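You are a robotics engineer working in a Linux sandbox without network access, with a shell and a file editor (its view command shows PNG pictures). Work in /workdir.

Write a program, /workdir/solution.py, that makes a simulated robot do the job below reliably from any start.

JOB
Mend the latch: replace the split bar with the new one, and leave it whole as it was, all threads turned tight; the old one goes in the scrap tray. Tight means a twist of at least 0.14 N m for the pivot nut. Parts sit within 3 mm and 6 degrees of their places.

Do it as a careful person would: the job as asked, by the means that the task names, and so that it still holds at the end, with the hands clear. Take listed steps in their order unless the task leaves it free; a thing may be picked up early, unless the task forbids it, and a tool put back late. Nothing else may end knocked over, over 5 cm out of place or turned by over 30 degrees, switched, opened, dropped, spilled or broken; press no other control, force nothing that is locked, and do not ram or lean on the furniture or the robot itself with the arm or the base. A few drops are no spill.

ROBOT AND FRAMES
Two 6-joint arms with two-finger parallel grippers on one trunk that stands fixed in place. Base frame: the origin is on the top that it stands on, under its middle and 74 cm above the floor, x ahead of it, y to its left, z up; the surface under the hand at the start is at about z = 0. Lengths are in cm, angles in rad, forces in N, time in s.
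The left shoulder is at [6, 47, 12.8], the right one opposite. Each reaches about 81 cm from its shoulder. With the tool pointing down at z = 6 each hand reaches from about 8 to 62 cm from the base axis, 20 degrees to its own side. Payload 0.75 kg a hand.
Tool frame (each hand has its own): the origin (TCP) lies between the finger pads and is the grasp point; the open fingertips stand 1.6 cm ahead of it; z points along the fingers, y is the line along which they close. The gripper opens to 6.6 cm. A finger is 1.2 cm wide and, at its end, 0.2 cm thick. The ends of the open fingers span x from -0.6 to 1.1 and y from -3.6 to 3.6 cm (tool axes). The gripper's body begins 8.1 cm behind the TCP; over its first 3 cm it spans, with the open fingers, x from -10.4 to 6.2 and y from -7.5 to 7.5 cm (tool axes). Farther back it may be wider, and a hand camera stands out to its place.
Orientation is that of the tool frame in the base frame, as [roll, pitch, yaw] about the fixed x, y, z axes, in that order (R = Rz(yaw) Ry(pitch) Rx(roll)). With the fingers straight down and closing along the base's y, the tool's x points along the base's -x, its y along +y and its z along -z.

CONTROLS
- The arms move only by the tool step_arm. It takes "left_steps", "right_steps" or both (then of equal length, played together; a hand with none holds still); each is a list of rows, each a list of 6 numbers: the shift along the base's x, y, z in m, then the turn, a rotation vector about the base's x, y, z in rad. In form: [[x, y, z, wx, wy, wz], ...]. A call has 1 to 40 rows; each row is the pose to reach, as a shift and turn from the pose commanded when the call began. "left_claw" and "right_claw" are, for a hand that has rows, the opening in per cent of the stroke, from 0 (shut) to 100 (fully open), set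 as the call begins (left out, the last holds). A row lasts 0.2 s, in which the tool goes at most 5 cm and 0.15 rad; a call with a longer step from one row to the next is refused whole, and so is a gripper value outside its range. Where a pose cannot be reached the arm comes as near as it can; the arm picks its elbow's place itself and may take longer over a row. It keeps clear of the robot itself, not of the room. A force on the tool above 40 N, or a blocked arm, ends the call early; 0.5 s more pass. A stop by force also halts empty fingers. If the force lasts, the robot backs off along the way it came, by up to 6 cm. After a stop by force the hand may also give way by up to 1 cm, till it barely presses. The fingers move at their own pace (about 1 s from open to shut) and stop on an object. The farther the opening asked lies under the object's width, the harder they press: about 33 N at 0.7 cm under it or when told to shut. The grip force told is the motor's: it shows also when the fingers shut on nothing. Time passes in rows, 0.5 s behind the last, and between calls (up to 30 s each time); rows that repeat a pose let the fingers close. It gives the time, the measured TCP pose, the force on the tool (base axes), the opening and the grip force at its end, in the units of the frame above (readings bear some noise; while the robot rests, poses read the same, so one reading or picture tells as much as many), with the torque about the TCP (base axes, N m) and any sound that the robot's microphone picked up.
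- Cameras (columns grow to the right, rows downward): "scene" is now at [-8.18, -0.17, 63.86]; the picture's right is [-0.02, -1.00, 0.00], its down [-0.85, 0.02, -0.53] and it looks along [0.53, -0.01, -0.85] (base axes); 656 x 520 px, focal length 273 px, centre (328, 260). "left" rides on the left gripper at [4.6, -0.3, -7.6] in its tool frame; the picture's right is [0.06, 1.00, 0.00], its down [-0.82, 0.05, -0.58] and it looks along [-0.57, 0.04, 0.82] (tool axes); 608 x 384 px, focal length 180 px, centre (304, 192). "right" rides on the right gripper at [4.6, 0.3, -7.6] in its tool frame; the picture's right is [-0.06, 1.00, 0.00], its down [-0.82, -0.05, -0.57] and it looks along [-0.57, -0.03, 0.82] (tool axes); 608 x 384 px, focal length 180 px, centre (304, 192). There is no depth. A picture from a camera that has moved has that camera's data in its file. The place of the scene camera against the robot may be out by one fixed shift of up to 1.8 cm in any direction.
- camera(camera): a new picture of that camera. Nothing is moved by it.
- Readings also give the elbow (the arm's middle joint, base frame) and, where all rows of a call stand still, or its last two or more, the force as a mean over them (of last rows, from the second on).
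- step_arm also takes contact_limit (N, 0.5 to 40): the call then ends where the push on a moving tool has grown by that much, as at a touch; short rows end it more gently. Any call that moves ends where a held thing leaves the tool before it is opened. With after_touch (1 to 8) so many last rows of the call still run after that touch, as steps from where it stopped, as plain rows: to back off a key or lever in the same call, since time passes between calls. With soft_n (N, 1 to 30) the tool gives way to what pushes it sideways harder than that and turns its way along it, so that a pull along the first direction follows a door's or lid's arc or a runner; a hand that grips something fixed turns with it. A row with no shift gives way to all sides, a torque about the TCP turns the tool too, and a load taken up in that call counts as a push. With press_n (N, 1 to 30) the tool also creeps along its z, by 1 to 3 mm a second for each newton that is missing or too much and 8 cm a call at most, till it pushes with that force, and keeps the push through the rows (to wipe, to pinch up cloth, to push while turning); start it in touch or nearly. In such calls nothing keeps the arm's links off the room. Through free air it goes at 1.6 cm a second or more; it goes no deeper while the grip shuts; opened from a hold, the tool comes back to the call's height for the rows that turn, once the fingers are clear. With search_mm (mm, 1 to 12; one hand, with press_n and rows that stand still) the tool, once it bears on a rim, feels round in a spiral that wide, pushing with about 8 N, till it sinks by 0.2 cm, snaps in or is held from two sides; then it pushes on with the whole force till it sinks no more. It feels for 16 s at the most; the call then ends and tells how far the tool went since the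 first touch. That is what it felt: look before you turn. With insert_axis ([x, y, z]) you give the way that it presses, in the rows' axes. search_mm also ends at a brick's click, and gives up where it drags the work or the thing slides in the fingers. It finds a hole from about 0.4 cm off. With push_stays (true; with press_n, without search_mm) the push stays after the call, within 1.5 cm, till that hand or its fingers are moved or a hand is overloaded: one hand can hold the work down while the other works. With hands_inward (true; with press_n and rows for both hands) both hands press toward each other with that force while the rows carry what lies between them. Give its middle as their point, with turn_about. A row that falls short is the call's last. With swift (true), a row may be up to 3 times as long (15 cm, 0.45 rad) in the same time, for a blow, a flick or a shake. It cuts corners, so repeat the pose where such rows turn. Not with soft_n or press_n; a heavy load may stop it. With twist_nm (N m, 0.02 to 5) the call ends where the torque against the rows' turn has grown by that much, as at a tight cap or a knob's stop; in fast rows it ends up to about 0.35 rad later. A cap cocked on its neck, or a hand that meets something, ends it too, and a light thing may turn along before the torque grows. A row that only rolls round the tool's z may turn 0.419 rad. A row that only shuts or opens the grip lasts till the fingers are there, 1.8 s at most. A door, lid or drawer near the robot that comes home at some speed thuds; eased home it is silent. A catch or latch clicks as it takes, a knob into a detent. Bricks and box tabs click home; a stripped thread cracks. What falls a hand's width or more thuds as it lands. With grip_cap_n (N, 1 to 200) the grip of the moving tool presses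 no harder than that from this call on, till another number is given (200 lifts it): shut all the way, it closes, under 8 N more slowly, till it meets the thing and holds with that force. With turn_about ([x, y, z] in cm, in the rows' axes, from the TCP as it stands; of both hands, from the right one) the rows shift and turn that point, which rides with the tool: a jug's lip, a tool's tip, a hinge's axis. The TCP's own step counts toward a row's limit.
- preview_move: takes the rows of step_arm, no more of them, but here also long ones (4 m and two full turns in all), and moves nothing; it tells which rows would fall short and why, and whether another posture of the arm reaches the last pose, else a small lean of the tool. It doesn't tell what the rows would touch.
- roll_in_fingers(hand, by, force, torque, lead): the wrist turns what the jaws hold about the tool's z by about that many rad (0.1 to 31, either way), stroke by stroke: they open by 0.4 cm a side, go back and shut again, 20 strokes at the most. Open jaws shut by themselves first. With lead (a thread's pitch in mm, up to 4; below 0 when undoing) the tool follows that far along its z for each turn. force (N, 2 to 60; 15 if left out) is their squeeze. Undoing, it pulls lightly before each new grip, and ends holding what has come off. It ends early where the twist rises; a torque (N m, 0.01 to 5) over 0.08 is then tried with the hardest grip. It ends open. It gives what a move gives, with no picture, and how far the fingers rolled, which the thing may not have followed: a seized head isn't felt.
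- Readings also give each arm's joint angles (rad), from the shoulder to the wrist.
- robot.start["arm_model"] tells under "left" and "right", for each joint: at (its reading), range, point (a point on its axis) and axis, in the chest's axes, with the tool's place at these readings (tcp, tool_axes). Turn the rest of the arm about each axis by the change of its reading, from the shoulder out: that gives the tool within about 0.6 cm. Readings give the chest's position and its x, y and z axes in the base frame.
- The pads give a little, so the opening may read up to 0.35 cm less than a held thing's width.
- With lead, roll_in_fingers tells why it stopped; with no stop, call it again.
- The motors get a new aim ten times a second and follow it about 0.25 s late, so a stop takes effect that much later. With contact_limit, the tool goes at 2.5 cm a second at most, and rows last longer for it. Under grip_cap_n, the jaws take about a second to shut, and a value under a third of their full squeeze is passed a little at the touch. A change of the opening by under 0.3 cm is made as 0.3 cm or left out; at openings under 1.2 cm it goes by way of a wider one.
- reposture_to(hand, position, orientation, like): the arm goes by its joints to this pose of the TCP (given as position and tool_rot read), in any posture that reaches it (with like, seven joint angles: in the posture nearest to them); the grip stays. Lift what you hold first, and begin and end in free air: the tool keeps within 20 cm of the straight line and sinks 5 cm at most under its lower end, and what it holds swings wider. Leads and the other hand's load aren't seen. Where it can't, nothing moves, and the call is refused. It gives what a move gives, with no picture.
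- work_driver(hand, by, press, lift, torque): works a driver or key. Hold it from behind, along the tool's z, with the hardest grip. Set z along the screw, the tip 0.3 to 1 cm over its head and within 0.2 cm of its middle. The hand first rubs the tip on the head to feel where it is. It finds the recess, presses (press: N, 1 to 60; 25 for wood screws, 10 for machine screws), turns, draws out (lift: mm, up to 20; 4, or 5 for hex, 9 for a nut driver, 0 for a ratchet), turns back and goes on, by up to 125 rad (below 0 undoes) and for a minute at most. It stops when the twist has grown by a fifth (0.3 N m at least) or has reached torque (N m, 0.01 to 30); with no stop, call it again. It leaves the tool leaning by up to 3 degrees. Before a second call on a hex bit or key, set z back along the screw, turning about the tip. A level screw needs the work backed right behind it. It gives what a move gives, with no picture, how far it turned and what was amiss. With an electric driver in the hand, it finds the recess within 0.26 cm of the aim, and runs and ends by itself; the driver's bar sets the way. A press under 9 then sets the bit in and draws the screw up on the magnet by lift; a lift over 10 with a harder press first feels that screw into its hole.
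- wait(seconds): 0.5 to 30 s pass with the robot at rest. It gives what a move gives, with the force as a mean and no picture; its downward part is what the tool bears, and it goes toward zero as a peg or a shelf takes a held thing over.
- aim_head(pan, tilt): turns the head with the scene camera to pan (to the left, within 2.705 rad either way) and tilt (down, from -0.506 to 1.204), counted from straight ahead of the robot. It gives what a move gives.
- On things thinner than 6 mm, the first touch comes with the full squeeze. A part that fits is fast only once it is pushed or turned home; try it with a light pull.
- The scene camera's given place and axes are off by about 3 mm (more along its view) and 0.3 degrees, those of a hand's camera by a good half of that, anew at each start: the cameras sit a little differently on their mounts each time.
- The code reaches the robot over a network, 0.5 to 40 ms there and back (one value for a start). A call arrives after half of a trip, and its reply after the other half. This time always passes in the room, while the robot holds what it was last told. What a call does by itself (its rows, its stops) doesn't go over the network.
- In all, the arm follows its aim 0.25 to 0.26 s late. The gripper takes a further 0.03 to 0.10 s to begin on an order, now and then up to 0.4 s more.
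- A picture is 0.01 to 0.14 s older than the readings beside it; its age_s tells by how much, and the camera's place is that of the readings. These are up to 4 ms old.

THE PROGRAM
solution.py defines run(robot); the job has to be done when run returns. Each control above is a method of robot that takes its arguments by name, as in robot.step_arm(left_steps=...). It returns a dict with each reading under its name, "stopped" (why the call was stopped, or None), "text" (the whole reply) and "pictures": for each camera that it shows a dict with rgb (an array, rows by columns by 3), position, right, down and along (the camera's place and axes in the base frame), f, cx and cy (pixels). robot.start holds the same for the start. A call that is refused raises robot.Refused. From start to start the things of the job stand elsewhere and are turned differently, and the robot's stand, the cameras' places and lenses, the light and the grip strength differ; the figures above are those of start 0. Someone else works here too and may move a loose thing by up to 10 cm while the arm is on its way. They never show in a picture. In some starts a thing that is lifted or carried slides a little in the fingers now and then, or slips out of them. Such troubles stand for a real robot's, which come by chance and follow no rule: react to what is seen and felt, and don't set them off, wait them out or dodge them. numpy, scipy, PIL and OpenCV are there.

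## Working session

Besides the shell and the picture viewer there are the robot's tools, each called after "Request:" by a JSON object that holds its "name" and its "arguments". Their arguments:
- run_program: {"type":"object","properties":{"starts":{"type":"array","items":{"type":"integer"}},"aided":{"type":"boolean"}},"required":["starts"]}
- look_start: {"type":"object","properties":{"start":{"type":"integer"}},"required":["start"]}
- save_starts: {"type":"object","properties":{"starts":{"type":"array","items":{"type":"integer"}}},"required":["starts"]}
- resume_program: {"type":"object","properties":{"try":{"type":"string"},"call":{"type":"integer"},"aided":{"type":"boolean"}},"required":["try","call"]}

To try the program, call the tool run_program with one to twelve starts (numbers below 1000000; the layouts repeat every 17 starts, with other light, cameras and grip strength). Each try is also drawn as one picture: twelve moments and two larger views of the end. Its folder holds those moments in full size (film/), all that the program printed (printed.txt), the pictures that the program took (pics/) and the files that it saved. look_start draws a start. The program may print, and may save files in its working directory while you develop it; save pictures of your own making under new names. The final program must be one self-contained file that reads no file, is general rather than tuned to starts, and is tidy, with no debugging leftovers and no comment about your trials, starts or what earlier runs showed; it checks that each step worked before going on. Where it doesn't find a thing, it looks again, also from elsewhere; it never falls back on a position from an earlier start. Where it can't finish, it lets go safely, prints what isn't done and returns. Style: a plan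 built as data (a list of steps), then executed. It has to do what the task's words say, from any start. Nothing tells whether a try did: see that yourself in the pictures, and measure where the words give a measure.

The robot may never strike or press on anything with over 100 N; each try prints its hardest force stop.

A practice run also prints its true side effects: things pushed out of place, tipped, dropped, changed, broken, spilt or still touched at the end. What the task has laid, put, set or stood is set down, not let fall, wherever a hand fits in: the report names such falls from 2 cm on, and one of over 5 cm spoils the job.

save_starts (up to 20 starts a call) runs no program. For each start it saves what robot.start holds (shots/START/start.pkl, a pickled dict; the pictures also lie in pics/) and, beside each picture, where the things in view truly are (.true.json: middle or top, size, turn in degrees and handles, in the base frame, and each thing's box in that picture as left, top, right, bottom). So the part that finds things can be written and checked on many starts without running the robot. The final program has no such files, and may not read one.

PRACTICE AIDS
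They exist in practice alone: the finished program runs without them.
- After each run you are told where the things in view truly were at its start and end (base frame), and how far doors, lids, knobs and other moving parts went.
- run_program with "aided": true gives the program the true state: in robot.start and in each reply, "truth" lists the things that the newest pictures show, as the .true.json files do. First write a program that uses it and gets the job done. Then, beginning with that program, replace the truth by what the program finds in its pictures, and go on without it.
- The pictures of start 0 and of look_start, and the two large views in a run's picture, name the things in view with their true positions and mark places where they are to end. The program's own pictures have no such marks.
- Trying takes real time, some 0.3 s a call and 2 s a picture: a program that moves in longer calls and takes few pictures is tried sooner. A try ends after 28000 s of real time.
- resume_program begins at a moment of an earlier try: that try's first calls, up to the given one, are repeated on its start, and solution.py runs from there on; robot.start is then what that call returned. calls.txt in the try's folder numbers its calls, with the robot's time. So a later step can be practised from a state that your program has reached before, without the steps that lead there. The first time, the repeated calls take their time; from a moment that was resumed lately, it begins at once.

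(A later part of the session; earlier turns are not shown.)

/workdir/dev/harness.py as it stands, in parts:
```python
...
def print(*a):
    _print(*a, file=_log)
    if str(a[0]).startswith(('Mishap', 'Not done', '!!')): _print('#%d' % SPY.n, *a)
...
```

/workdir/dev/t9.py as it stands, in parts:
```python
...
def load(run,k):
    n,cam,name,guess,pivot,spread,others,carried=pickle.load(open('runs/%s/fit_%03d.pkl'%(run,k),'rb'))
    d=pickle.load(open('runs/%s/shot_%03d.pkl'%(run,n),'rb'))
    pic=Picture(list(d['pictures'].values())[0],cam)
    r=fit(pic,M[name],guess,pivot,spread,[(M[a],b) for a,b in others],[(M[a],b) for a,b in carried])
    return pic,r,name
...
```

```bash
cd /workdir; dev/l.py 024_start6 68 83 nut; echo; dev/l.py 024_start18 14 21 nut; echo;  dev/l.py 024_start8 104 133 "split bar" | grep -vE "fit.* (staple|new bar)"
```

```text
#68 r t111 5x[0 0 0 0 0 0.] {'press_n': 4,'insert_axis': [0,0,1]} p [37.41,-2.26,6.71] r [-3.128,0.0,0.564] F [1.9,1.6,-9.1] w 3.01
#69 r t112 1x[0 0 0 0 0 0.] {claw: 71.21} p [37.48,-2.19,6.67] r [-3.126,-0.005,0.564] F [3.3,4.8,0.9] w 4.69
#70 r t113 2x[0.15 0.21 1.4 0.01 -0.01 0.] p [37.38,-2.28,7.94] r [-3.128,0.007,0.565] F [4.1,5.1,-2.2] w 4.69
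#71 r t117 14x[0 0 0 0.02 0.16 -5.49] p [37.19,-1.88,8.29] r [-3.112,-0.014,1.379] F [7.5,9.7,-0.5] w 4.69
#72 r t118 2x[0.65 -0.83 -1.97 -0.01 0 -0.03] p [37.89,-2.59,6.73] r [-3.122,-0.008,1.341] F [5.2,6.7,1.2] w 4.69
#73 r t118 2x[-0.44 0.46 0 0.01 0 0.02] p [37.68,-2.54,6.69] r [-3.112,-0.01,1.34] F [1.6,2.0,-0.7] w 4.69
#74 r t119 2x[-0.15 0.35 0.04 0 0 0.01] p [37.42,-2.22,6.89] r [-3.117,-0.012,1.351] F [-3.6,-6.0,-2.2] w 4.69
#75 r t120 1x[0 0 0 0 0 0.] {claw: 0.0} p [37.59,-2.34,6.93] r [-3.119,-0.01,1.351] F [-5.4,-8.2,0.1] w 3.04
#76 r t124 14x[0 0 0 0.05 -0.14 5.5] p [38.86,-1.47,6.92] r [-3.116,-0.049,0.548] F [21.9,29.1,-2.6] w 2.27
#77 r t125 5x[0 0 0 0 0 0.] {'press_n': 4,'insert_axis': [0,0,1]} p [37.93,-1.9,7.48] r [-3.131,-0.017,0.576] F [-2.3,-3.6,-0.3] w 0.0 ['stopped in row 4 : the held thing left the tool
Mishap: the nut slipped out of the right hand
#78 r t126 1x[0 0 0 0 0 0.] {claw: 71.21} p [38.02,-1.91,7.52] r [-3.131,-0.019,0.574] F [-3.7,-3.5,-0.9] w 4.65
#79 r t128 3x[0.15 0.21 3.94 0.01 -0.01 -0.] p [38.3,-1.66,10.92] r [-3.124,-0.03,0.573] F [-4.0,-4.5,-2.2] w 4.65
#80 r t133 27x[-3.78 -5.22 8.91 0.03 0.14 -2.77] {claw: 100.0} p [34.79,-6.56,19.96] r [3.117,-0.021,-2.194] F [2.0,2.5,0.4] w 6.54
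!! nut went [37.7 -2. 4.9] -> [33.9 -4.2 3.8] tilt 93
#81 camera right nut[33.9,-4.2,3.8] y95.0 t93
   fit11 nut sup 0.37 ext 5 at [56.34 12.49 0.08] yaw 30.0 tilt 0.0
   fit12 nut sup 0.85 ext 5 at [34.36 -3.29 -0.03] yaw 30.0 tilt 0.0
   fit13 nut sup 0.53 ext 11 at [34.76 -4.14 3.55] yaw 30.0 tilt 0.1
   fit14 nut sup 0.28 ext 3 at [43.65 24.62 -0.24] yaw 0.0 tilt 0.0
#82 r t137 11x[-11.71 -29.85 4.75 0 0.01 -0.94] p [23.15,-36.32,26.06] r [3.121,-0.004,-3.131] F [2.5,1.9,1.7] w 6.54
#83 aim_head t138 {'pan': 0.0,'tilt': 1.0} p [23.14,-36.33,26.05] r [3.121,-0.004,-3.131] F [2.6,2.4,1.9] w 6.54

#14 l t25 2x[0.17 0.25 -0.7 0.02 0.01 0.] p [37.21,17.51,9.36] r [-3.135,0.044,2.383] F [-2.6,3.1,1.3] w 4.71
#15 camera left nut[37.7,18.0,4.9] y-90.0 t0
#16 l t28 3x[-0.46 -0.06 -3.97 0.01 0.01 -0.01] {'contact_limit': 20} p [37.24,17.48,5.74] r [-3.135,0.042,2.382] F [0.0,-0.3,2.7] w 4.71
#17 l t29 1x[0 0 0 0 0 0.] {claw: 0.0} p [37.33,17.6,5.65] r [-3.138,0.042,2.382] F [2.3,-0.7,6.0] w 3.48
#18 l t32 7x[0 0 0 -0.09 0.1 2.79] p [36.81,15.17,6.08] r [-3.098,-0.082,-1.402] F [1.1,-0.5,0.8] w 0.0 ['stopped in row 7 : the held thing left the tool
Mishap: the nut slipped out of the left hand
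#19 l t33 1x[0 0 0 0 0 0.] {claw: 71.21} p [36.84,15.16,6.07] r [-3.096,-0.084,-1.403] F [1.1,-0.6,-0.1] w 4.71
#20 l t34 3x[-0.01 0.01 5.69 -0.01 -0.01 0.] p [36.57,15.36,11.03] r [-3.101,-0.077,-1.405] F [0.7,-0.2,-3.5] w 4.71
#21 l t40 25x[3.71 -3.65 8.15 0.16 -0.15 -2.5] {claw: 100.0} p [40.67,11.61,19.87] r [-3.128,0.025,2.375] F [-7.4,7.6,-3.5] w 6.6

#104 camera right split bar[37.7,-9.0,4.2] y-90.0 t0
@@@ step 2 pull the staple off and lay it aside OK calls 104 real 135 s
#105 r t171 26x[5.07 5.09 0.02 0.18 0.1 -2.8] {claw: 65.15} p [37.08,-3.84,10.84] r [3.103,0.028,2.016] F [-6.4,-7.7,-0.7] w 4.29
#106 r t172 5x[0.58 0.71 -2.17 0.02 0.01 -0.35] {claw: 65.15} p [37.77,-2.89,9.17] r [3.089,0.004,1.66] F [1.6,1.1,2.6] w 4.29
#107 camera right split bar[37.7,-9.0,4.2] y-90.0 t0
#108 r t174 2x[-0.12 -0.5 -1.69 0 0 -0.01] p [37.57,-3.52,6.53] r [3.098,0.014,1.653] F [3.8,6.3,0.5] w 4.29
#109 r t175 2x[-0.47 0.35 0.67 0.01 -0.01 0.01] p [37.57,-3.51,6.65] r [3.095,0.01,1.653] F [6.7,9.8,-1.0] w 4.29
#110 r t176 2x[-0.03 0.42 1.07 0.02 -0.01 0.01] p [37.47,-3.37,7.26] r [3.087,0.004,1.653] F [0.7,-0.2,-3.5] w 4.29
#111 camera right split bar[37.7,-9.0,4.2] y-90.0 t0
#112 r t179 3x[-0.25 -0.27 -4.94 -0.02 0.02 0.01] {'contact_limit': 20} p [37.33,-3.3,4.35] r [3.087,-0.002,1.658] F [0.6,1.1,1.6] w 4.29
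#113 r t180 2x[0 -0.18 -0.67 -0.01 0 0.] p [37.29,-3.34,3.73] r [3.087,-0.002,1.665] F [3.1,3.3,6.8] w 4.29
#114 r t181 1x[0 0 0 0 0 0.] {claw: 0.0} p [37.38,-3.41,3.75] r [3.082,0.003,1.67] F [-0.1,-3.7,3.8] w 2.7
#115 camera right split bar[37.6,-9.0,4.2] y-90.0 t0
   fit29 old bar sup 0.75 ext 81 at [36.92 -8.37 2.12] yaw -0.3 tilt 0.3
   fit30 old bar sup 0.74 ext 81 at [36.92 -8.4 2.1] yaw -0.3 tilt 0.2
#116 r t184 7x[1.06 -0.16 0.06 0 0 0.09] p [38.01,-3.46,3.73] r [3.09,0.009,1.757] F [-4.0,-5.9,4.2] w 2.7
#117 camera right split bar[38.7,-9.0,4.2] y-85.0 t0
   fit32 old bar sup 0.79 ext 89 at [37.95 -8.41 2.11] yaw 4.5 tilt 0.3
   fit33 old bar sup 0.80 ext 90 at [37.95 -8.41 2.11] yaw 4.5 tilt 0.3
#118 r t186 2x[0.07 -0.06 -0.12 -0.01 0 0.02] p [38.13,-3.45,3.74] r [3.087,0.009,1.773] F [-1.3,-0.6,5.2] w 2.7
#119 camera right split bar[38.8,-9.0,4.2] y-84.0 t0
   fit35 old bar sup 0.79 ext 89 at [38.12 -8.41 2.11] yaw 5.4 tilt 0.1
   fit36 old bar sup 0.79 ext 90 at [38.12 -8.41 2.11] yaw 5.4 tilt 0.1
#120 r t189 10x[0.07 0.1 6.11 0.02 -0.01 -0.] p [37.92,-3.43,6.21] r [3.11,0.023,1.773] F [0.7,3.1,-21.3] w 2.75
#121 camera right split bar[38.4,-8.4,7.4] y-86.0 t12
   fit38 old bar sup 0.81 ext 112 at [37.71 -8.23 5.4] yaw 3.7 tilt 11.4
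   fit39 old bar sup 0.81 ext 112 at [37.73 -8.26 5.38] yaw 3.7 tilt 11.5
#122 r t191 3x[-0.21 -0.73 2.11 0.19 0.03 0.01] p [37.97,-3.7,6.17] r [3.117,-0.093,1.766] F [-3.3,-4.5,-3.9] w 2.75 ['stops so far: 1,the hardest at 40 N','stopped in row 3 : the force on t
#123 r t194 33x[-6.01 -32.78 3.88 -0.04 0.04 1.52] p [36.34,-13.8,8.59] r [3.121,-0.082,1.766] F [0.2,0.4,1.4] w 0.0 ['stops so far: 1,the hardest at 40 N','stopped in row 7 : the held thing
Mishap: the old bar slipped out of the right hand
#124 r t196 1x[0 0 0 0 0 0.] {claw: 65.15} p [36.4,-13.73,8.61] r [3.117,-0.086,1.766] F [2.5,1.6,0.8] w 4.32 ['stops so far: 1,the hardest at 40 N']
#125 r t196 2x[0.25 0.19 2.61 0.01 -0.01 -0.01] p [36.41,-13.76,10.23] r [3.135,-0.073,1.761] F [-0.2,-0.5,-3.3] w 4.32 ['stops so far: 1,the hardest at 40 N']
#126 r t202 23x[3.88 -1.24 8.81 -0.13 -0.15 2.23] {claw: 100.0} p [40.27,-14.52,20.07] r [-3.121,0.017,-2.288] F [-7.8,-5.5,-3.5] w 6.61 ['stops so far: 1,the hardest at 40 N']
#127 camera right split bar[36.8,-8.9,6.3] y-94.0 t3
   fit40 board sup 0.77 ext 151 at [37.67 3.76 -0.09] yaw -0.7 tilt 0.7
   fit41 board sup 0.77 ext 151 at [37.67 3.76 -0.1] yaw -0.7 tilt 0.7
   fit42 old bar sup 0.44 ext 56 at [49.47 -3.36 0.15] yaw 179.2 tilt 1.2
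   fit43 old bar sup 0.44 ext 56 at [49.46 -2.84 0.2] yaw -0.9 tilt 1.3
   fit44 old bar sup 0.53 ext 67 at [49.4 -8.24 0.2] yaw 179.2 tilt 1.7
   fit45 old bar sup 0.54 ext 69 at [49.38 -8.21 0.26] yaw -0.8 tilt 1.8
   fit46 old bar sup 0.20 ext 18 at [51.14 4.64 0.08] yaw 165.9 tilt 0.0
   fit47 old bar sup 0.20 ext 19 at [51.13 4.68 0.1] yaw -14.0 tilt 0.1
#128 r t209 9x[-15.97 -21.48 4.48 0.05 -0.03 -0.77] p [24.8,-35.91,25.25] r [3.14,0.079,-3.045] F [3.3,2.3,3.0] w 6.61 ['stops so far: 1,the hardest at 40 N']
#129 aim_head t210 {'pan': 0.0,'tilt': 1.0} p [24.8,-35.92,25.24] r [3.14,0.079,-3.045] F [2.9,3.1,1.8] w 6.61 ['stops so far: 1,the hardest at 40 N']
#130 camera scene split bar[36.8,-8.9,6.3] y-94.0 t3
   fit48 old bar sup 0.17 ext 15 at [13.1 -49.73 -0.02] yaw -6.8 tilt 0.0
   fit49 old bar sup 0.12 ext 11 at [13.18 -49.74 -0.02] yaw 173.4 tilt 0.0
   fit50 old bar sup 0.21 ext 13 at [62.36 -11.15 0.05] yaw 0.2 tilt 0.0
   fit51 old bar sup 0.21 ext 12 at [62.36 -11.14 0.05] yaw -179.9 tilt 0.0
   fit52 old bar sup 0.91 ext 8 at [39.24 -8.74 0.02] yaw -0.0 tilt 0.0
   fit53 old bar sup 0.89 ext 64 at [35.75 -8.3 4.79] yaw -1.7 tilt 0.0
   fit54 old bar sup 0.22 ext 2 at [38.43 -8.74 -0.01] yaw 180.0 tilt 0.0
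   fit55 old bar sup 0.74 ext 58 at [35.76 -8.37 4.78] yaw 178.3 tilt 0.1
#131 r t219 17x[14.96 26.44 -18.37 -0.14 0 1.56] {claw: 65.15} p [39.82,-9.85,6.91] r [-3.068,-0.017,-1.497] F [2.1,0.7,5.7] w 4.29 ['stops so far: 1,the hardest at 40 N']
#132 camera right split bar[36.9,-8.7,5.6] y-94.0 t6
   fit56 board sup 0.78 ext 99 at [36.71 3.92 0.11] yaw 0.7 tilt 0.5
   fit57 board sup 0.78 ext 99 at [36.71 3.92 0.11] yaw 0.7 tilt 0.5
   fit58 old bar sup 0.10 ext 4 at [39.66 -10.55 -0.] yaw -0.3 tilt 0.1
   fit59 old bar sup 0.16 ext 8 at [42.6 -8.84 0.65] yaw -2.6 tilt 0.8
   fit60 old bar sup 0.16 ext 11 at [57.53 48.24 0.52] yaw -95.6 tilt 0.5
   fit61 old bar sup 0.16 ext 11 at [58.35 48.16 0.53] yaw 84.5 tilt 0.5
   fit62 old bar sup 0.21 ext 12 at [55.2 28.27 0.] yaw 152.1 tilt 0.0
   fit63 old bar sup 0.22 ext 12 at [55.16 28.25 -0.06] yaw -27.9 tilt 0.3
   fit64 old bar sup 0.15 ext 12 at [50.93 48.27 0.57] yaw 84.6 tilt 0.8
   fit65 old bar sup 0.13 ext 11 at [50.92 48.27 0.57] yaw -95.4 tilt 0.8
Mishap: the old bar is not where it was
#133 r t224 3x[0.02 0.02 4.8 0.01 -0.01 0.] p [39.42,-10.15,9.66] r [-3.091,-0.036,-1.496] F [-0.5,0.0,-4.1] w 4.29 ['stops so far: 1,the hardest at 40 N']
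```

```bash
cd /workdir && T=1 dev/l.py 024_start6 9 68 nut 170 | grep -E "camera|claw: 0.0|x\[0 0 0 .* [0-9]\.[0-9]+\]|fit"; echo; T=1 dev/l.py 024_start14 338 356 nut 250
```

```text
#10 camera right nut[37.7,-2.0,4.9] y-90.0 t0
#13 camera right nut[37.7,-2.0,4.9] y-90.0 t0
#15 r t26 1x[0 0 0 0 0 0.] {claw: 0.0} p [37.51,-2.17,6.3] r [3.114,-0.017,-3.127] F [-5.4,-4.2,0.3] T [0.2,-0.11,-0.06] w 3.08
#16 r t28 10x[0 0 0 0.03 -0.16 3.7] p [37.76,-2.11,6.3] r [-3.095,-0.015,0.562] F [3.2,3.6,4.5] T [-0.01,0.13,-0.09] w 3.11
#22 r t37 1x[0 0 0 0 0 0.] {claw: 0.0} p [37.65,-2.05,6.22] r [-3.119,-0.012,1.358] F [4.4,6.6,-0.4] T [-0.18,-0.17,0.01] w 3.08
#23 r t41 14x[0 0 0 0.01 -0.21 5.49] p [37.7,-2.08,6.29] r [-3.126,0.009,0.559] F [3.7,4.8,1.5] T [0.03,0.01,-0.04] w 3.08
#31 r t50 1x[0 0 0 0 0 0.] {claw: 0.0} p [37.58,-2.33,6.08] r [-3.117,-0.012,1.353] F [-3.3,-5.6,0.7] T [0.05,-0.12,-0.09] w 3.08
#32 r t54 14x[0 0 0 0.06 -0.16 5.5] p [37.5,-2.23,6.12] r [-3.122,0.007,0.569] F [-0.6,-1.9,2.0] T [0.19,-0.02,-0.08] w 3.08
#39 r t63 1x[0 0 0 0 0 0.] {claw: 0.0} p [37.63,-2.22,6.23] r [-3.122,-0.012,1.358] F [0.9,0.8,-0.1] T [0.03,0.0,-0.09] w 3.08
#40 r t66 14x[0 0 0 0.02 -0.17 5.49] p [37.55,-2.17,6.35] r [3.14,0.004,0.562] F [7.4,8.7,1.0] T [-0.11,0.04,-0.05] w 3.08
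#48 r t76 1x[0 0 0 0 0 0.] {claw: 0.0} p [37.6,-2.26,6.24] r [-3.117,-0.007,1.354] F [-2.7,-4.0,2.6] T [-0.07,-0.06,-0.03] w 3.04
#49 r t79 14x[0 0 0 0.06 -0.14 5.5] p [37.57,-2.17,6.31] r [-3.126,0.012,0.559] F [0.5,-1.4,4.6] T [0.27,-0.01,-0.08] w 3.01
#57 r t90 1x[0 0 0 0 0 0.] {claw: 0.0} p [37.61,-2.24,6.86] r [-3.115,-0.012,1.351] F [3.8,5.5,6.2] T [-0.21,0.08,-0.06] w 3.04
#58 r t93 14x[0 0 0 0.09 -0.17 5.5] p [37.53,-2.2,6.94] r [-3.126,0.014,0.56] F [-1.1,-0.6,5.7] T [0.12,-0.11,-0.1] w 3.04
#66 r t106 1x[0 0 0 0 0 0.] {claw: 0.0} p [37.56,-2.44,6.51] r [-3.121,-0.01,1.344] F [3.1,2.0,-2.3] T [0.17,-0.13,0.01] w 3.01
#67 r t109 14x[0 0 0 0.01 -0.18 5.5] p [37.41,-2.26,6.7] r [-3.128,0.002,0.557] F [7.5,10.3,0.5] T [-0.06,0.15,-0.05] w 3.01

#338 l t536 1x[0 0 0 0 0 0.] {claw: 0.0} p [37.48,18.38,5.65] r [3.115,-0.007,-1.094] F [-1.9,1.5,-1.4] T [-0.07,0.01,0.03] w 3.22
#339 l t551 38x[0 0 0 0.05 -0.23 -5.5] {'twist_nm': 0.08} p [37.26,18.04,5.71] r [3.126,0.021,0.026] F [-1.0,1.0,1.4] T [-0.39,-0.1,-0.22] w 3.04 ['stopped in row 38 : the torque grew by the amount asked
#340 l t552 1x[0 0 0 0 0 -0.04] p [37.26,18.04,5.71] r [3.124,0.021,0.009] F [-1.6,1.4,0.2] T [-0.43,-0.32,0.22] w 3.04
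#341 l t552 1x[0 0 0 0 0 -0.04] p [37.26,18.06,5.71] r [3.124,0.023,-0.028] F [-0.5,-0.2,1.4] T [-0.36,-0.26,0.22] w 3.04
#342 l t553 1x[0 0 0 0 0 -0.04] p [37.26,18.07,5.71] r [3.124,0.021,-0.066] F [-4.1,3.1,0.0] T [-0.55,-0.25,0.32] w 3.04
#343 l t554 1x[0 0 0 0 0 -0.04] p [37.26,18.09,5.7] r [3.122,0.019,-0.105] F [0.9,-0.1,1.2] T [-0.34,0.03,0.3] w 3.04
#344 l t554 1x[0 0 0 0 0 -0.04] p [37.27,18.07,5.71] r [3.122,0.019,-0.141] F [-2.9,2.9,-0.4] T [-0.45,-0.08,0.33] w 3.04
#345 l t555 1x[0 0 0 0 0 -0.04] p [37.27,18.08,5.71] r [3.122,0.017,-0.185] F [-4.0,3.2,-0.1] T [-0.55,-0.11,0.35] w 3.04
#346 l t556 1x[0 0 0 0 0 -0.04] p [37.27,18.09,5.7] r [3.123,0.017,-0.213] F [-0.8,0.8,0.3] T [-0.54,0.14,0.36] w 3.04
#347 l t557 1x[0 0 0 0 0 -0.04] p [37.27,18.11,5.7] r [3.121,0.017,-0.26] F [-0.5,0.4,4.3] T [-0.48,0.1,0.38] w 3.04
#348 l t558 1x[0 0 0 0 0 -0.04] p [37.27,18.12,5.7] r [3.123,0.015,-0.286] F [-3.4,2.7,1.9] T [-0.6,0.03,0.7] w 3.04
#349 l t559 1x[0 0 0 0 0 0.] {claw: 71.21} p [36.95,17.42,5.69] r [3.114,0.007,-0.318] F [-1.9,-1.3,-2.6] T [-0.21,-0.03,0.21] w 4.65
#350 l t560 4x[-0.08 0.15 5.01 0 0 0.01] p [36.91,17.41,5.69] r [3.119,0.021,-0.332] F [0.9,-1.3,0.1] T [0.07,0.13,-0.06] w 4.72 ['stops so far: 1,the hardest at 46 N','stopped in row 4 : the force on the tool passed its limit at 46 N (the readings a
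Mishap: the fingers did not come clear of the nut
#351 l t561 4x[0.16 -0.11 5.73 -0.01 -0.01 0.] p [36.92,17.4,5.7] r [3.121,0.028,-0.332] F [1.2,-1.0,-0.5] T [0.01,0.14,-0.03] w 4.72 ['stops so far: 2,the hardest at 47 N','stopped in row 3 : the force on the tool passed its limit at 47 N (the readi
#352 l t562 25x[0.57 0.79 6.75 0 0.06 2.41] {claw: 71.21} p [36.91,17.4,5.7] r [3.121,0.037,-0.339] F [1.1,-1.5,0.8] T [0.06,0.09,-0.06] w 4.72 ['stops so far: 3,the hardest at 47 N','stopped in row 3 : the force on the tool passed its limit at 46 N 
Mishap: the left hand did not get through
#353 l t563 4x[0.15 -0.1 5.72 -0.01 -0.01 0.] p [36.91,17.4,5.7] r [3.122,0.045,-0.339] F [0.5,-1.2,-0.6] T [0.02,0.09,-0.03] w 4.72 ['stops so far: 4,the hardest at 47 N','stopped in row 3 : the force on the tool passed its limit at 46 N (the readin
#354 l t564 25x[0.58 0.79 6.75 0.02 0.05 2.42] {claw: 71.21} p [36.91,17.4,5.71] r [3.124,0.058,-0.344] F [0.2,0.3,-0.8] T [-0.11,-0.03,-0.06] w 4.72 ['stops so far: 5,the hardest at 47 N','stopped in row 3 : the force on the tool passed its limit at
Mishap: the left hand did not get through
#355 l t565 4x[0.15 -0.1 5.71 -0.01 -0.01 0.] p [37.17,17.4,6.33] r [3.122,0.051,-0.337] F [1.0,0.7,2.0] T [0.04,-0.01,0.05] w 4.72 ['stops so far: 6,the hardest at 51 N','stopped in row 3 : the force on the tool passed its limit at 51 N (the reading
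#356 l t571 25x[0.32 0.79 6.12 0.02 0.04 2.41] {claw: 71.21} p [37.25,18.25,11.33] r [-3.117,0.019,2.073] F [3.7,-1.1,-1.8] T [0.01,0.06,-0.07] w 4.72 ['stops so far: 6,the hardest at 51 N']
```

```bash
cd /workdir && ls runs/024_start6/pics | head -8; python3 - <<'E'
import pickle, cv2, numpy as np
ims=[]
for r,n in (('024_start6',81),('024_start18',15),('024_start6',12)):
    try: d=pickle.load(open(f'/workdir/runs/{r}/shot_{n:03d}.pkl','rb'))
    except Exception as e: print(e); continue
    p=list(d['pictures'].values())[0]['rgb'][...,::-1]
    ims.append(cv2.resize(p[110:330,190:420],None,fx=2.2,fy=2.2,interpolation=cv2.INTER_CUBIC))
cv2.imwrite('v/a.png',np.hstack(ims))
E
```

```text
000_left.json
000_left.png
000_right.json
000_right.png
000_scene.json
000_scene.png
005_scene.json
005_scene.png
[Errno 2] No such file or directory: '/workdir/runs/024_start6/shot_012.pkl'
```

View /workdir/v/a.png

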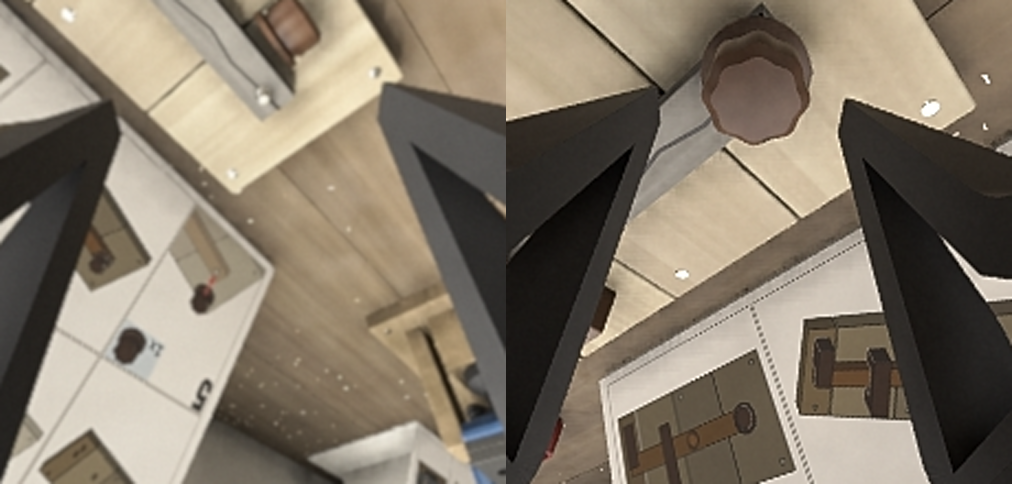

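```bash
cd /workdir && T=1 dev/l.py 024_start14 273 339 nut 170 | grep -E "camera|claw|x\[0 0 0 .* -?[0-9]\.[0-9]+\]|fit" | tail -42;  T=1 dev/l.py 024_start14 332 338 nut 170
```

```text
#274 l t405 1x[0 0 0 0 0 0.] {claw: 0.0} p [37.48,18.35,6.35] r [3.117,-0.01,-1.094] F [-4.4,4.5,2.8] T [-0.07,-0.06,0.04] w 3.01
#275 l t418 38x[0 0 0 -0.05 -0.16 -5.5] {'twist_nm': 0.08} p [37.33,18.14,6.26] r [3.129,0.016,-0.309] F [-1.1,0.8,2.9] T [-0.01,0.01,0.16] w 2.97
#276 l t419 1x[0 0 0 0 0 0.] {claw: 71.21} p [37.49,18.13,6.29] r [3.122,0.012,-0.32] F [-0.4,-0.8,-0.3] T [0.09,0.01,0.06] w 4.69
#278 l t423 14x[0 0 0 -0.05 0.2 5.5] p [37.6,17.95,7.55] r [3.121,-0.014,-1.108] F [2.4,-2.2,-1.6] T [-0.06,-0.07,-0.07] w 4.69
#282 l t427 1x[0 0 0 0 0 0.] {claw: 0.0} p [37.51,18.29,6.19] r [3.114,-0.009,-1.103] F [-1.2,2.6,2.7] T [0.02,0.09,-0.03] w 3.22
#283 l t441 38x[0 0 0 -0.02 -0.18 -5.49] {'twist_nm': 0.08} p [37.36,18.11,6.12] r [3.117,0.018,-0.311] F [-3.9,2.6,-0.1] T [-0.22,-0.24,0.1] w 3.04
#284 l t442 1x[0 0 0 0 0 0.] {claw: 71.21} p [37.06,17.39,6.17] r [3.103,0.009,-0.321] F [-2.5,-2.2,-2.2] T [-0.08,-0.08,0.04] w 4.65
#286 l t446 14x[0 0 0 -0.04 0.3 5.48] p [37.7,18.41,7.16] r [3.127,-0.023,-1.108] F [0.4,0.3,-1.6] T [-0.1,-0.07,-0.06] w 4.72
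#290 l t451 1x[0 0 0 0 0 0.] {claw: 0.0} p [37.38,18.55,6.04] r [3.114,-0.008,-1.1] F [4.8,-5.2,0.0] T [0.0,0.12,0.02] w 3.22
#291 l t455 38x[0 0 0 -0.01 -0.21 -5.49] {'twist_nm': 0.08} p [38.16,18.55,6.17] r [-3.117,-0.029,-2.365] F [1.2,-1.5,1.0] T [0.0,-0.03,-0.15] w 2.97 ['stopped in row 10 
#292 l t456 1x[0 0 0 0 0 -0.04] p [38.18,18.54,6.17] r [-3.115,-0.03,-2.396] F [1.6,-2.0,0.4] T [0.29,0.15,0.07] w 2.97
#293 l t456 1x[0 0 0 0 0 -0.04] p [38.19,18.52,6.18] r [-3.113,-0.027,-2.431] F [-0.4,-0.5,0.6] T [0.25,0.36,0.14] w 2.97
#294 l t457 1x[0 0 0 0 0 -0.04] p [38.21,18.5,6.18] r [-3.112,-0.028,-2.468] F [1.0,-1.5,-0.3] T [0.25,0.3,0.15] w 2.97
#295 l t458 1x[0 0 0 0 0 -0.04] p [38.23,18.45,6.2] r [-3.109,-0.026,-2.508] F [2.3,-2.4,-0.7] T [0.27,0.35,0.16] w 2.97
#296 l t459 1x[0 0 0 0 0 -0.04] p [38.25,18.43,6.2] r [-3.107,-0.025,-2.546] F [3.4,-3.5,-0.4] T [0.34,0.37,0.12] w 2.97
#297 l t459 1x[0 0 0 0 0 -0.04] p [38.27,18.4,6.2] r [-3.105,-0.021,-2.592] F [2.5,-3.6,-0.6] T [0.38,0.34,0.12] w 2.97
#298 l t460 1x[0 0 0 0 0 -0.04] p [38.27,18.42,6.2] r [-3.104,-0.019,-2.627] F [3.1,-3.8,0.0] T [0.36,0.36,0.16] w 2.97
#299 l t461 1x[0 0 0 0 0 -0.04] p [38.28,18.39,6.2] r [-3.103,-0.012,-2.667] F [0.7,-2.0,0.1] T [-0.01,0.13,0.21] w 2.97
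#300 l t462 1x[0 0 0 0 0 -0.04] p [38.29,18.37,6.2] r [-3.101,-0.01,-2.706] F [3.8,-3.1,0.4] T [0.27,0.29,0.16] w 2.97
#301 l t462 1x[0 0 0 0 0 -0.04] p [38.32,18.31,6.21] r [-3.1,-0.008,-2.754] F [3.5,-5.4,-0.2] T [0.36,0.29,0.15] w 3.01
#302 l t463 1x[0 0 0 0 0 -0.04] p [38.33,18.28,6.21] r [-3.102,-0.002,-2.793] F [4.8,-5.7,0.6] T [0.07,0.14,0.15] w 3.01
#303 l t464 1x[0 0 0 0 0 -0.04] p [38.33,18.26,6.21] r [-3.099,0.0,-2.836] F [5.6,-5.1,0.9] T [0.32,0.18,0.17] w 3.01
#304 l t465 1x[0 0 0 0 0 -0.04] p [38.33,18.24,6.21] r [-3.1,0.002,-2.871] F [0.7,-2.2,-0.9] T [0.0,-0.05,0.18] w 3.01
#305 l t465 1x[0 0 0 0 0 -0.04] p [38.34,18.21,6.22] r [-3.1,0.003,-2.908] F [4.8,-5.1,-1.4] T [0.17,0.14,0.24] w 3.01
#306 l t466 1x[0 0 0 0 0 -0.04] p [38.32,18.17,6.23] r [-3.1,0.005,-2.946] F [3.6,-4.7,-2.5] T [0.12,0.08,0.19] w 3.01
#307 l t467 1x[0 0 0 0 0 -0.04] p [38.32,18.14,6.23] r [-3.1,0.009,-2.988] F [3.0,-4.5,-0.5] T [0.16,0.13,0.23] w 3.01
#308 l t468 1x[0 0 0 0 0 0.] {claw: 71.21} p [38.35,18.13,6.22] r [-3.098,0.009,-2.99] F [-0.8,0.0,-0.6] T [0.02,0.02,0.05] w 4.69
#310 l t471 5x[0 0 0 -0.04 0.08 1.91] p [37.9,18.58,6.58] r [3.126,-0.01,-1.101] F [1.4,-0.6,-1.7] T [0.06,0.05,-0.01] w 4.69
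#314 l t475 1x[0 0 0 0 0 0.] {claw: 0.0} p [37.52,18.3,6.03] r [3.117,-0.004,-1.101] F [-1.4,2.0,1.3] T [0.04,0.08,0.1] w 3.22
#315 l t483 38x[0 0 0 -0.05 -0.13 -5.49] {'twist_nm': 0.08} p [37.34,18.11,6.03] r [3.128,0.019,-0.314] F [1.7,-1.3,6.3] T [0.19,-0.05,0.09] w 3.08
#316 l t484 1x[0 0 0 0 0 0.] {claw: 71.21} p [37.43,18.02,6.04] r [3.124,0.014,-0.317] F [-0.4,-0.7,-0.2] T [0.09,0.06,0.03] w 4.65
#318 l t488 14x[0 0 0 -0.02 0.16 5.5] p [37.41,17.85,7.38] r [3.116,-0.012,-1.117] F [4.7,-4.2,-0.2] T [0.01,0.07,-0.05] w 4.65
#322 l t492 1x[0 0 0 0 0 0.] {claw: 0.0} p [37.43,18.51,5.89] r [3.114,-0.005,-1.094] F [-2.5,2.7,2.3] T [-0.03,-0.01,0.07] w 3.22
#323 l t506 38x[0 0 0 -0.03 -0.16 -5.5] {'twist_nm': 0.08} p [37.19,18.2,5.8] r [3.126,0.019,-0.314] F [-1.4,0.9,5.7] T [0.07,-0.12,0.12] w 3.22
#324 l t507 1x[0 0 0 0 0 0.] {claw: 71.21} p [37.41,17.99,5.8] r [3.121,0.005,-0.325] F [3.0,-2.9,0.1] T [0.08,0.05,0.03] w 4.72
#326 l t511 14x[0 0 0 -0.05 0.19 5.5] p [37.46,17.88,7.3] r [3.121,-0.017,-1.114] F [2.8,-2.9,0.3] T [0.01,0.04,-0.04] w 4.72
#330 l t515 1x[0 0 0 0 0 0.] {claw: 0.0} p [37.37,18.57,5.62] r [3.123,-0.003,-1.098] F [-4.2,4.1,0.1] T [-0.02,-0.1,0.1] w 3.22
#331 l t526 38x[0 0 0 0 -0.13 -5.5] {'twist_nm': 0.08} p [37.17,18.19,5.59] r [3.131,0.014,-0.307] F [2.4,-3.7,2.7] T [-0.1,0.14,0.14] w 3.22
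#332 l t527 1x[0 0 0 0 0 0.] {claw: 71.21} p [37.18,18.19,5.59] r [3.131,0.014,-0.316] F [-0.5,-0.7,-0.7] T [0.03,-0.01,0.08] w 4.72
#334 l t531 14x[0 0 0 -0.04 0.15 5.49] p [37.39,18.06,7.23] r [3.117,-0.017,-1.122] F [3.9,-3.7,-0.8] T [0.06,0.0,-0.07] w 4.72
#338 l t536 1x[0 0 0 0 0 0.] {claw: 0.0} p [37.48,18.38,5.65] r [3.115,-0.007,-1.094] F [-1.9,1.5,-1.4] T [-0.07,0.01,0.03] w 3.22
#339 l t551 38x[0 0 0 0.05 -0.23 -5.5] {'twist_nm': 0.08} p [37.26,18.04,5.71] r [3.126,0.021,0.026] F [-1.0,1.0,1.4] T [-0.39,-0.1,-0.22] w 3.04 ['stopped in row 38 : th
#332 l t527 1x[0 0 0 0 0 0.] {claw: 71.21} p [37.18,18.19,5.59] r [3.131,0.014,-0.316] F [-0.5,-0.7,-0.7] T [0.03,-0.01,0.08] w 4.72
#333 l t528 2x[0.05 -0.04 1.74 -0.01 -0.01 -0.] p [37.1,18.27,6.7] r [3.126,0.005,-0.316] F [0.9,-2.0,-2.5] T [-0.03,-0.11,0.07] w 4.72
#334 l t531 14x[0 0 0 -0.04 0.15 5.49] p [37.39,18.06,7.23] r [3.117,-0.017,-1.122] F [3.9,-3.7,-0.8] T [0.06,0.0,-0.07] w 4.72
#335 l t532 2x[-0.29 0.67 -2.2 0.02 0.01 0.02] p [37.11,18.75,5.7] r [3.124,-0.007,-1.098] F [0.1,-0.2,2.1] T [0.0,0.08,-0.09] w 4.72
#336 l t533 2x[0.28 -0.35 0.03 0 0.01 -0.] p [37.14,18.7,5.31] r [3.114,0.007,-1.093] F [-5.2,3.9,-0.6] T [-0.02,-0.11,-0.01] w 4.72
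#337 l t534 2x[0.41 -0.43 1.16 -0.03 -0.03 -0.] p [37.36,18.32,5.6] r [3.11,-0.007,-1.094] F [-2.0,0.0,-2.4] T [0.09,0.03,0.05] w 4.72
#338 l t536 1x[0 0 0 0 0 0.] {claw: 0.0} p [37.48,18.38,5.65] r [3.115,-0.007,-1.094] F [-1.9,1.5,-1.4] T [-0.07,0.01,0.03] w 3.22
```

```bash
cd /workdir && dev/l.py 024_start14 9 24 nut,board 170 | grep -E "camera|claw: 0|x\[0 0 0 .* -?[0-9]\.[0-9]+\]|fit"; echo; dev/l.py 024_start14 250 274 nut,board 170; python3 - <<'E'
import pickle,glob,numpy as np
np.set_printoptions(precision=2,suppress=True)
for f in sorted(glob.glob('/workdir/runs/024_start14/state_*.pkl')):
    st=pickle.load(open(f,'rb')); print(f[-7:-4], st['bench']['places']['board'][:3,3],[ (h['error'][:3], h['error'][3:]*57.3) for h in st['hands']][0])
E
```

```text
#10 camera left nut[37.7,18.0,4.9] y-90.0 t0
   fit6 board sup 1.00 ext 128 at [37.62 17.65 -0.23] yaw 2.4 tilt 1.2
#12 camera left nut[37.7,18.0,4.9] y-90.0 t0
   fit7 board sup 1.00 ext 126 at [36.97 18.2 0.01] yaw 0.1 tilt 0.1
#14 l t25 1x[0 0 0 0 0 0.] {claw: 0.0} p [37.67,18.02,5.56] r [-3.12,0.005,2.398] F [1.5,-1.3,5.6] w 3.46
#15 l t27 7x[0 0 0 0.02 0.07 2.79] p [37.62,18.1,5.6] r [3.12,-0.007,-1.105] F [-1.1,1.2,4.0] w 3.46
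#18 l t32 14x[0 0 0 0.02 -0.17 -5.51] p [37.79,18.19,6.48] r [3.13,0.01,-0.298] F [3.7,-4.1,-0.9] w 4.65
#22 l t36 1x[0 0 0 0 0 0.] {claw: 0.0} p [37.88,17.95,5.86] r [3.122,0.009,-0.316] F [0.7,-1.1,0.1] w 3.08
#23 l t40 14x[0 0 0 -0.07 0.21 5.5] p [37.82,17.65,5.96] r [3.115,-0.017,-1.106] F [4.3,-3.6,-0.8] w 2.97

#250 l t368 7x[0.43 -0.46 4.42 -0.03 -0.02 0.] p [33.01,17.53,7.51] r [-3.119,0.011,2.141] F [-0.2,0.7,-4.0] w 3.01
#251 camera left nut[33.0,17.8,6.6] y9.0 t0
   fit124 board sup 1.00 ext 90 at [36.95 18.21 0.01] yaw 0.1 tilt 0.1
   fit125 nut sup 0.72 ext 22 at [32.24 17.96 5.38] yaw 30.1 tilt 0.1
   fit126 nut sup 0.75 ext 22 at [32.24 17.95 5.34] yaw 30.1 tilt 0.3
#252 l t370 5x[4.86 0.55 -0.83 0.01 0.02 -0.] p [37.86,17.79,7.44] r [-3.115,0.012,2.138] F [-5.1,3.9,-0.4] w 3.01
#253 l t376 25x[-0.19 -0.04 0.44 0.01 0.09 2.81] p [37.97,17.91,7.84] r [3.121,-0.002,-1.332] F [-2.7,2.4,-0.3] w 3.01
#254 l t377 3x[-0.26 -0.17 0.54 -0.02 -0.01 0.23] p [37.86,17.65,7.8] r [3.117,-0.009,-1.101] F [4.3,-3.4,-0.9] w 3.01
#255 camera left nut[38.0,17.3,6.9] y-177.0 t0
   fit127 board sup 0.99 ext 98 at [36.6 18.81 -0.02] yaw -0.0 tilt 0.1
   fit128 nut sup 0.85 ext 28 at [37.31 17.52 5.67] yaw -155.5 tilt 0.3
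   fit129 nut sup 0.82 ext 27 at [37.31 17.53 5.62] yaw -155.5 tilt 1.5
#256 l t378 2x[-0.1 0.97 0.23 0 0 -0.] p [37.49,18.25,8.12] r [3.12,-0.005,-1.1] F [4.7,-4.7,-1.5] w 3.01
#257 camera left nut[37.7,17.9,7.2] y-177.0 t0
   fit130 board sup 1.00 ext 94 at [36.96 18.18 -0.01] yaw 0.2 tilt 0.2
   fit131 nut sup 0.91 ext 28 at [36.92 18.13 5.97] yaw -155.5 tilt 0.1
#258 l t381 9x[-0.35 -0.19 -1.76 0.01 0.02 -0.01] p [37.5,18.3,7.28] r [3.119,-0.011,-1.105] F [0.9,-0.8,1.9] w 3.01
#259 l t383 9x[-0.06 0.19 -0.01 0 0 0.] p [37.43,18.47,7.36] r [3.121,-0.002,-1.094] F [0.6,0.4,2.7] w 3.01
#260 l t384 2x[0 0 -0.25 0 0 0.] p [37.43,18.44,7.05] r [3.119,-0.002,-1.096] F [0.9,-0.2,2.2] w 3.01
#261 l t385 2x[0 0 -0.25 0 0 0.] p [37.41,18.43,6.88] r [3.12,-0.002,-1.096] F [0.5,-0.5,1.7] w 3.01
#262 l t386 2x[0 0 -0.25 0 0 0.] p [37.44,18.39,6.62] r [3.121,-0.005,-1.096] F [0.5,-2.0,6.7] w 3.01
#263 l t387 2x[0 0 -0.25 0 0 0.] p [37.46,18.39,6.54] r [3.124,-0.011,-1.098] F [2.5,-0.7,11.1] w 3.01
#264 l t388 2x[0 0 -0.25 0 0 0.] p [37.46,18.39,6.54] r [3.124,-0.012,-1.098] F [1.4,0.7,12.2] w 3.01
#265 camera left nut[37.7,18.0,5.7] y-175.0 t0
   fit132 board sup 1.00 ext 102 at [36.94 18.19 -0.03] yaw 0.1 tilt 0.0
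   fit133 nut sup 0.91 ext 28 at [36.93 18.19 4.42] yaw -155.5 tilt 0.6
#266 l t395 28x[0 0 0 -0.03 -0.12 -5.49] p [37.29,18.18,6.35] r [3.112,0.0,-0.309] F [-1.2,0.7,6.2] w 3.01
#267 l t396 5x[0 0 0 0 0 0.] {'press_n': 4,'insert_axis': [0,0,1]} p [37.29,18.18,6.37] r [3.112,0.001,-0.316] F [2.0,-2.8,-11.1] w 3.01
@@@ step 7 start the pivot nut on its thread OK calls 267 real 407 s
#268 l t397 1x[0 0 0 0 0 0.] {claw: 71.21} p [36.87,18.56,6.38] r [3.124,0.03,-0.316] F [-1.4,0.7,-1.4] w 4.69
#269 l t398 2x[0.13 -0.04 1.72 -0.01 -0.02 0.01] p [37.01,18.74,7.55] r [3.131,0.017,-0.31] F [0.5,0.5,-3.7] w 4.69
#270 l t401 14x[0 0 0 0 0.13 5.49] p [37.2,18.27,7.95] r [3.11,-0.009,-1.115] F [4.1,-4.6,-0.9] w 4.69
#271 l t402 2x[0.2 0.71 -2.01 0.01 0 0.03] p [37.45,19.0,6.72] r [3.124,-0.016,-1.082] F [-0.1,0.2,1.6] w 4.69
#272 l t403 2x[-0.08 -0.62 -0.4 0 0.01 -0.02] p [37.31,18.9,6.03] r [3.115,0.004,-1.084] F [-5.4,5.2,-0.6] w 4.69
#273 l t404 2x[0.14 -0.55 0.29 -0.01 -0.01 -0.01] p [37.43,18.38,6.3] r [3.117,-0.008,-1.094] F [-4.9,4.3,-0.2] w 4.69
#274 l t405 1x[0 0 0 0 0 0.] {claw: 0.0} p [37.48,18.35,6.35] r [3.117,-0.01,-1.094] F [-4.4,4.5,2.8] w 3.01
008 [36.94 18.19  0.  ] (array([0., 0., 0.]), array([0., 0., 0.]))
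083 [36.94 18.19  0.  ] (array([-0.87, -0.07,  0.27]), array([ 0.84, -0.71, -2.47]))
099 [36.94 18.19  0.  ] (array([-0.61,  0.35,  0.14]), array([ 1.03, -1.26, -2.12]))
147 [36.94 18.19  0.  ] (array([-0.17,  0.01, -0.74]), array([ 1.11, -3.28, -2.36]))
193 [36.94 18.19  0.  ] (array([-0.66,  0.44,  0.18]), array([ 1.26, -0.94, -2.3 ]))
230 [36.94 18.19  0.  ] (array([-0.9 ,  0.04,  0.14]), array([ 0.81, -0.93, -1.84]))
243 [36.94 18.19  0.  ] (array([-0.66,  0.4 ,  0.2 ]), array([ 1.21, -1.15, -2.26]))
267 [36.94 18.19  0.  ] (array([-0.45, -0.21,  0.25]), array([ 1.02, -1.03, -2.52]))
372 [36.94 18.19  0.  ] (array([-0.5 , -0.2 ,  0.21]), array([ 1.01, -1.21, -2.41]))
379 [36.94 18.19  0.  ] (array([-0.86,  0.25,  0.17]), array([ 1.07, -1.15, -1.67]))
```

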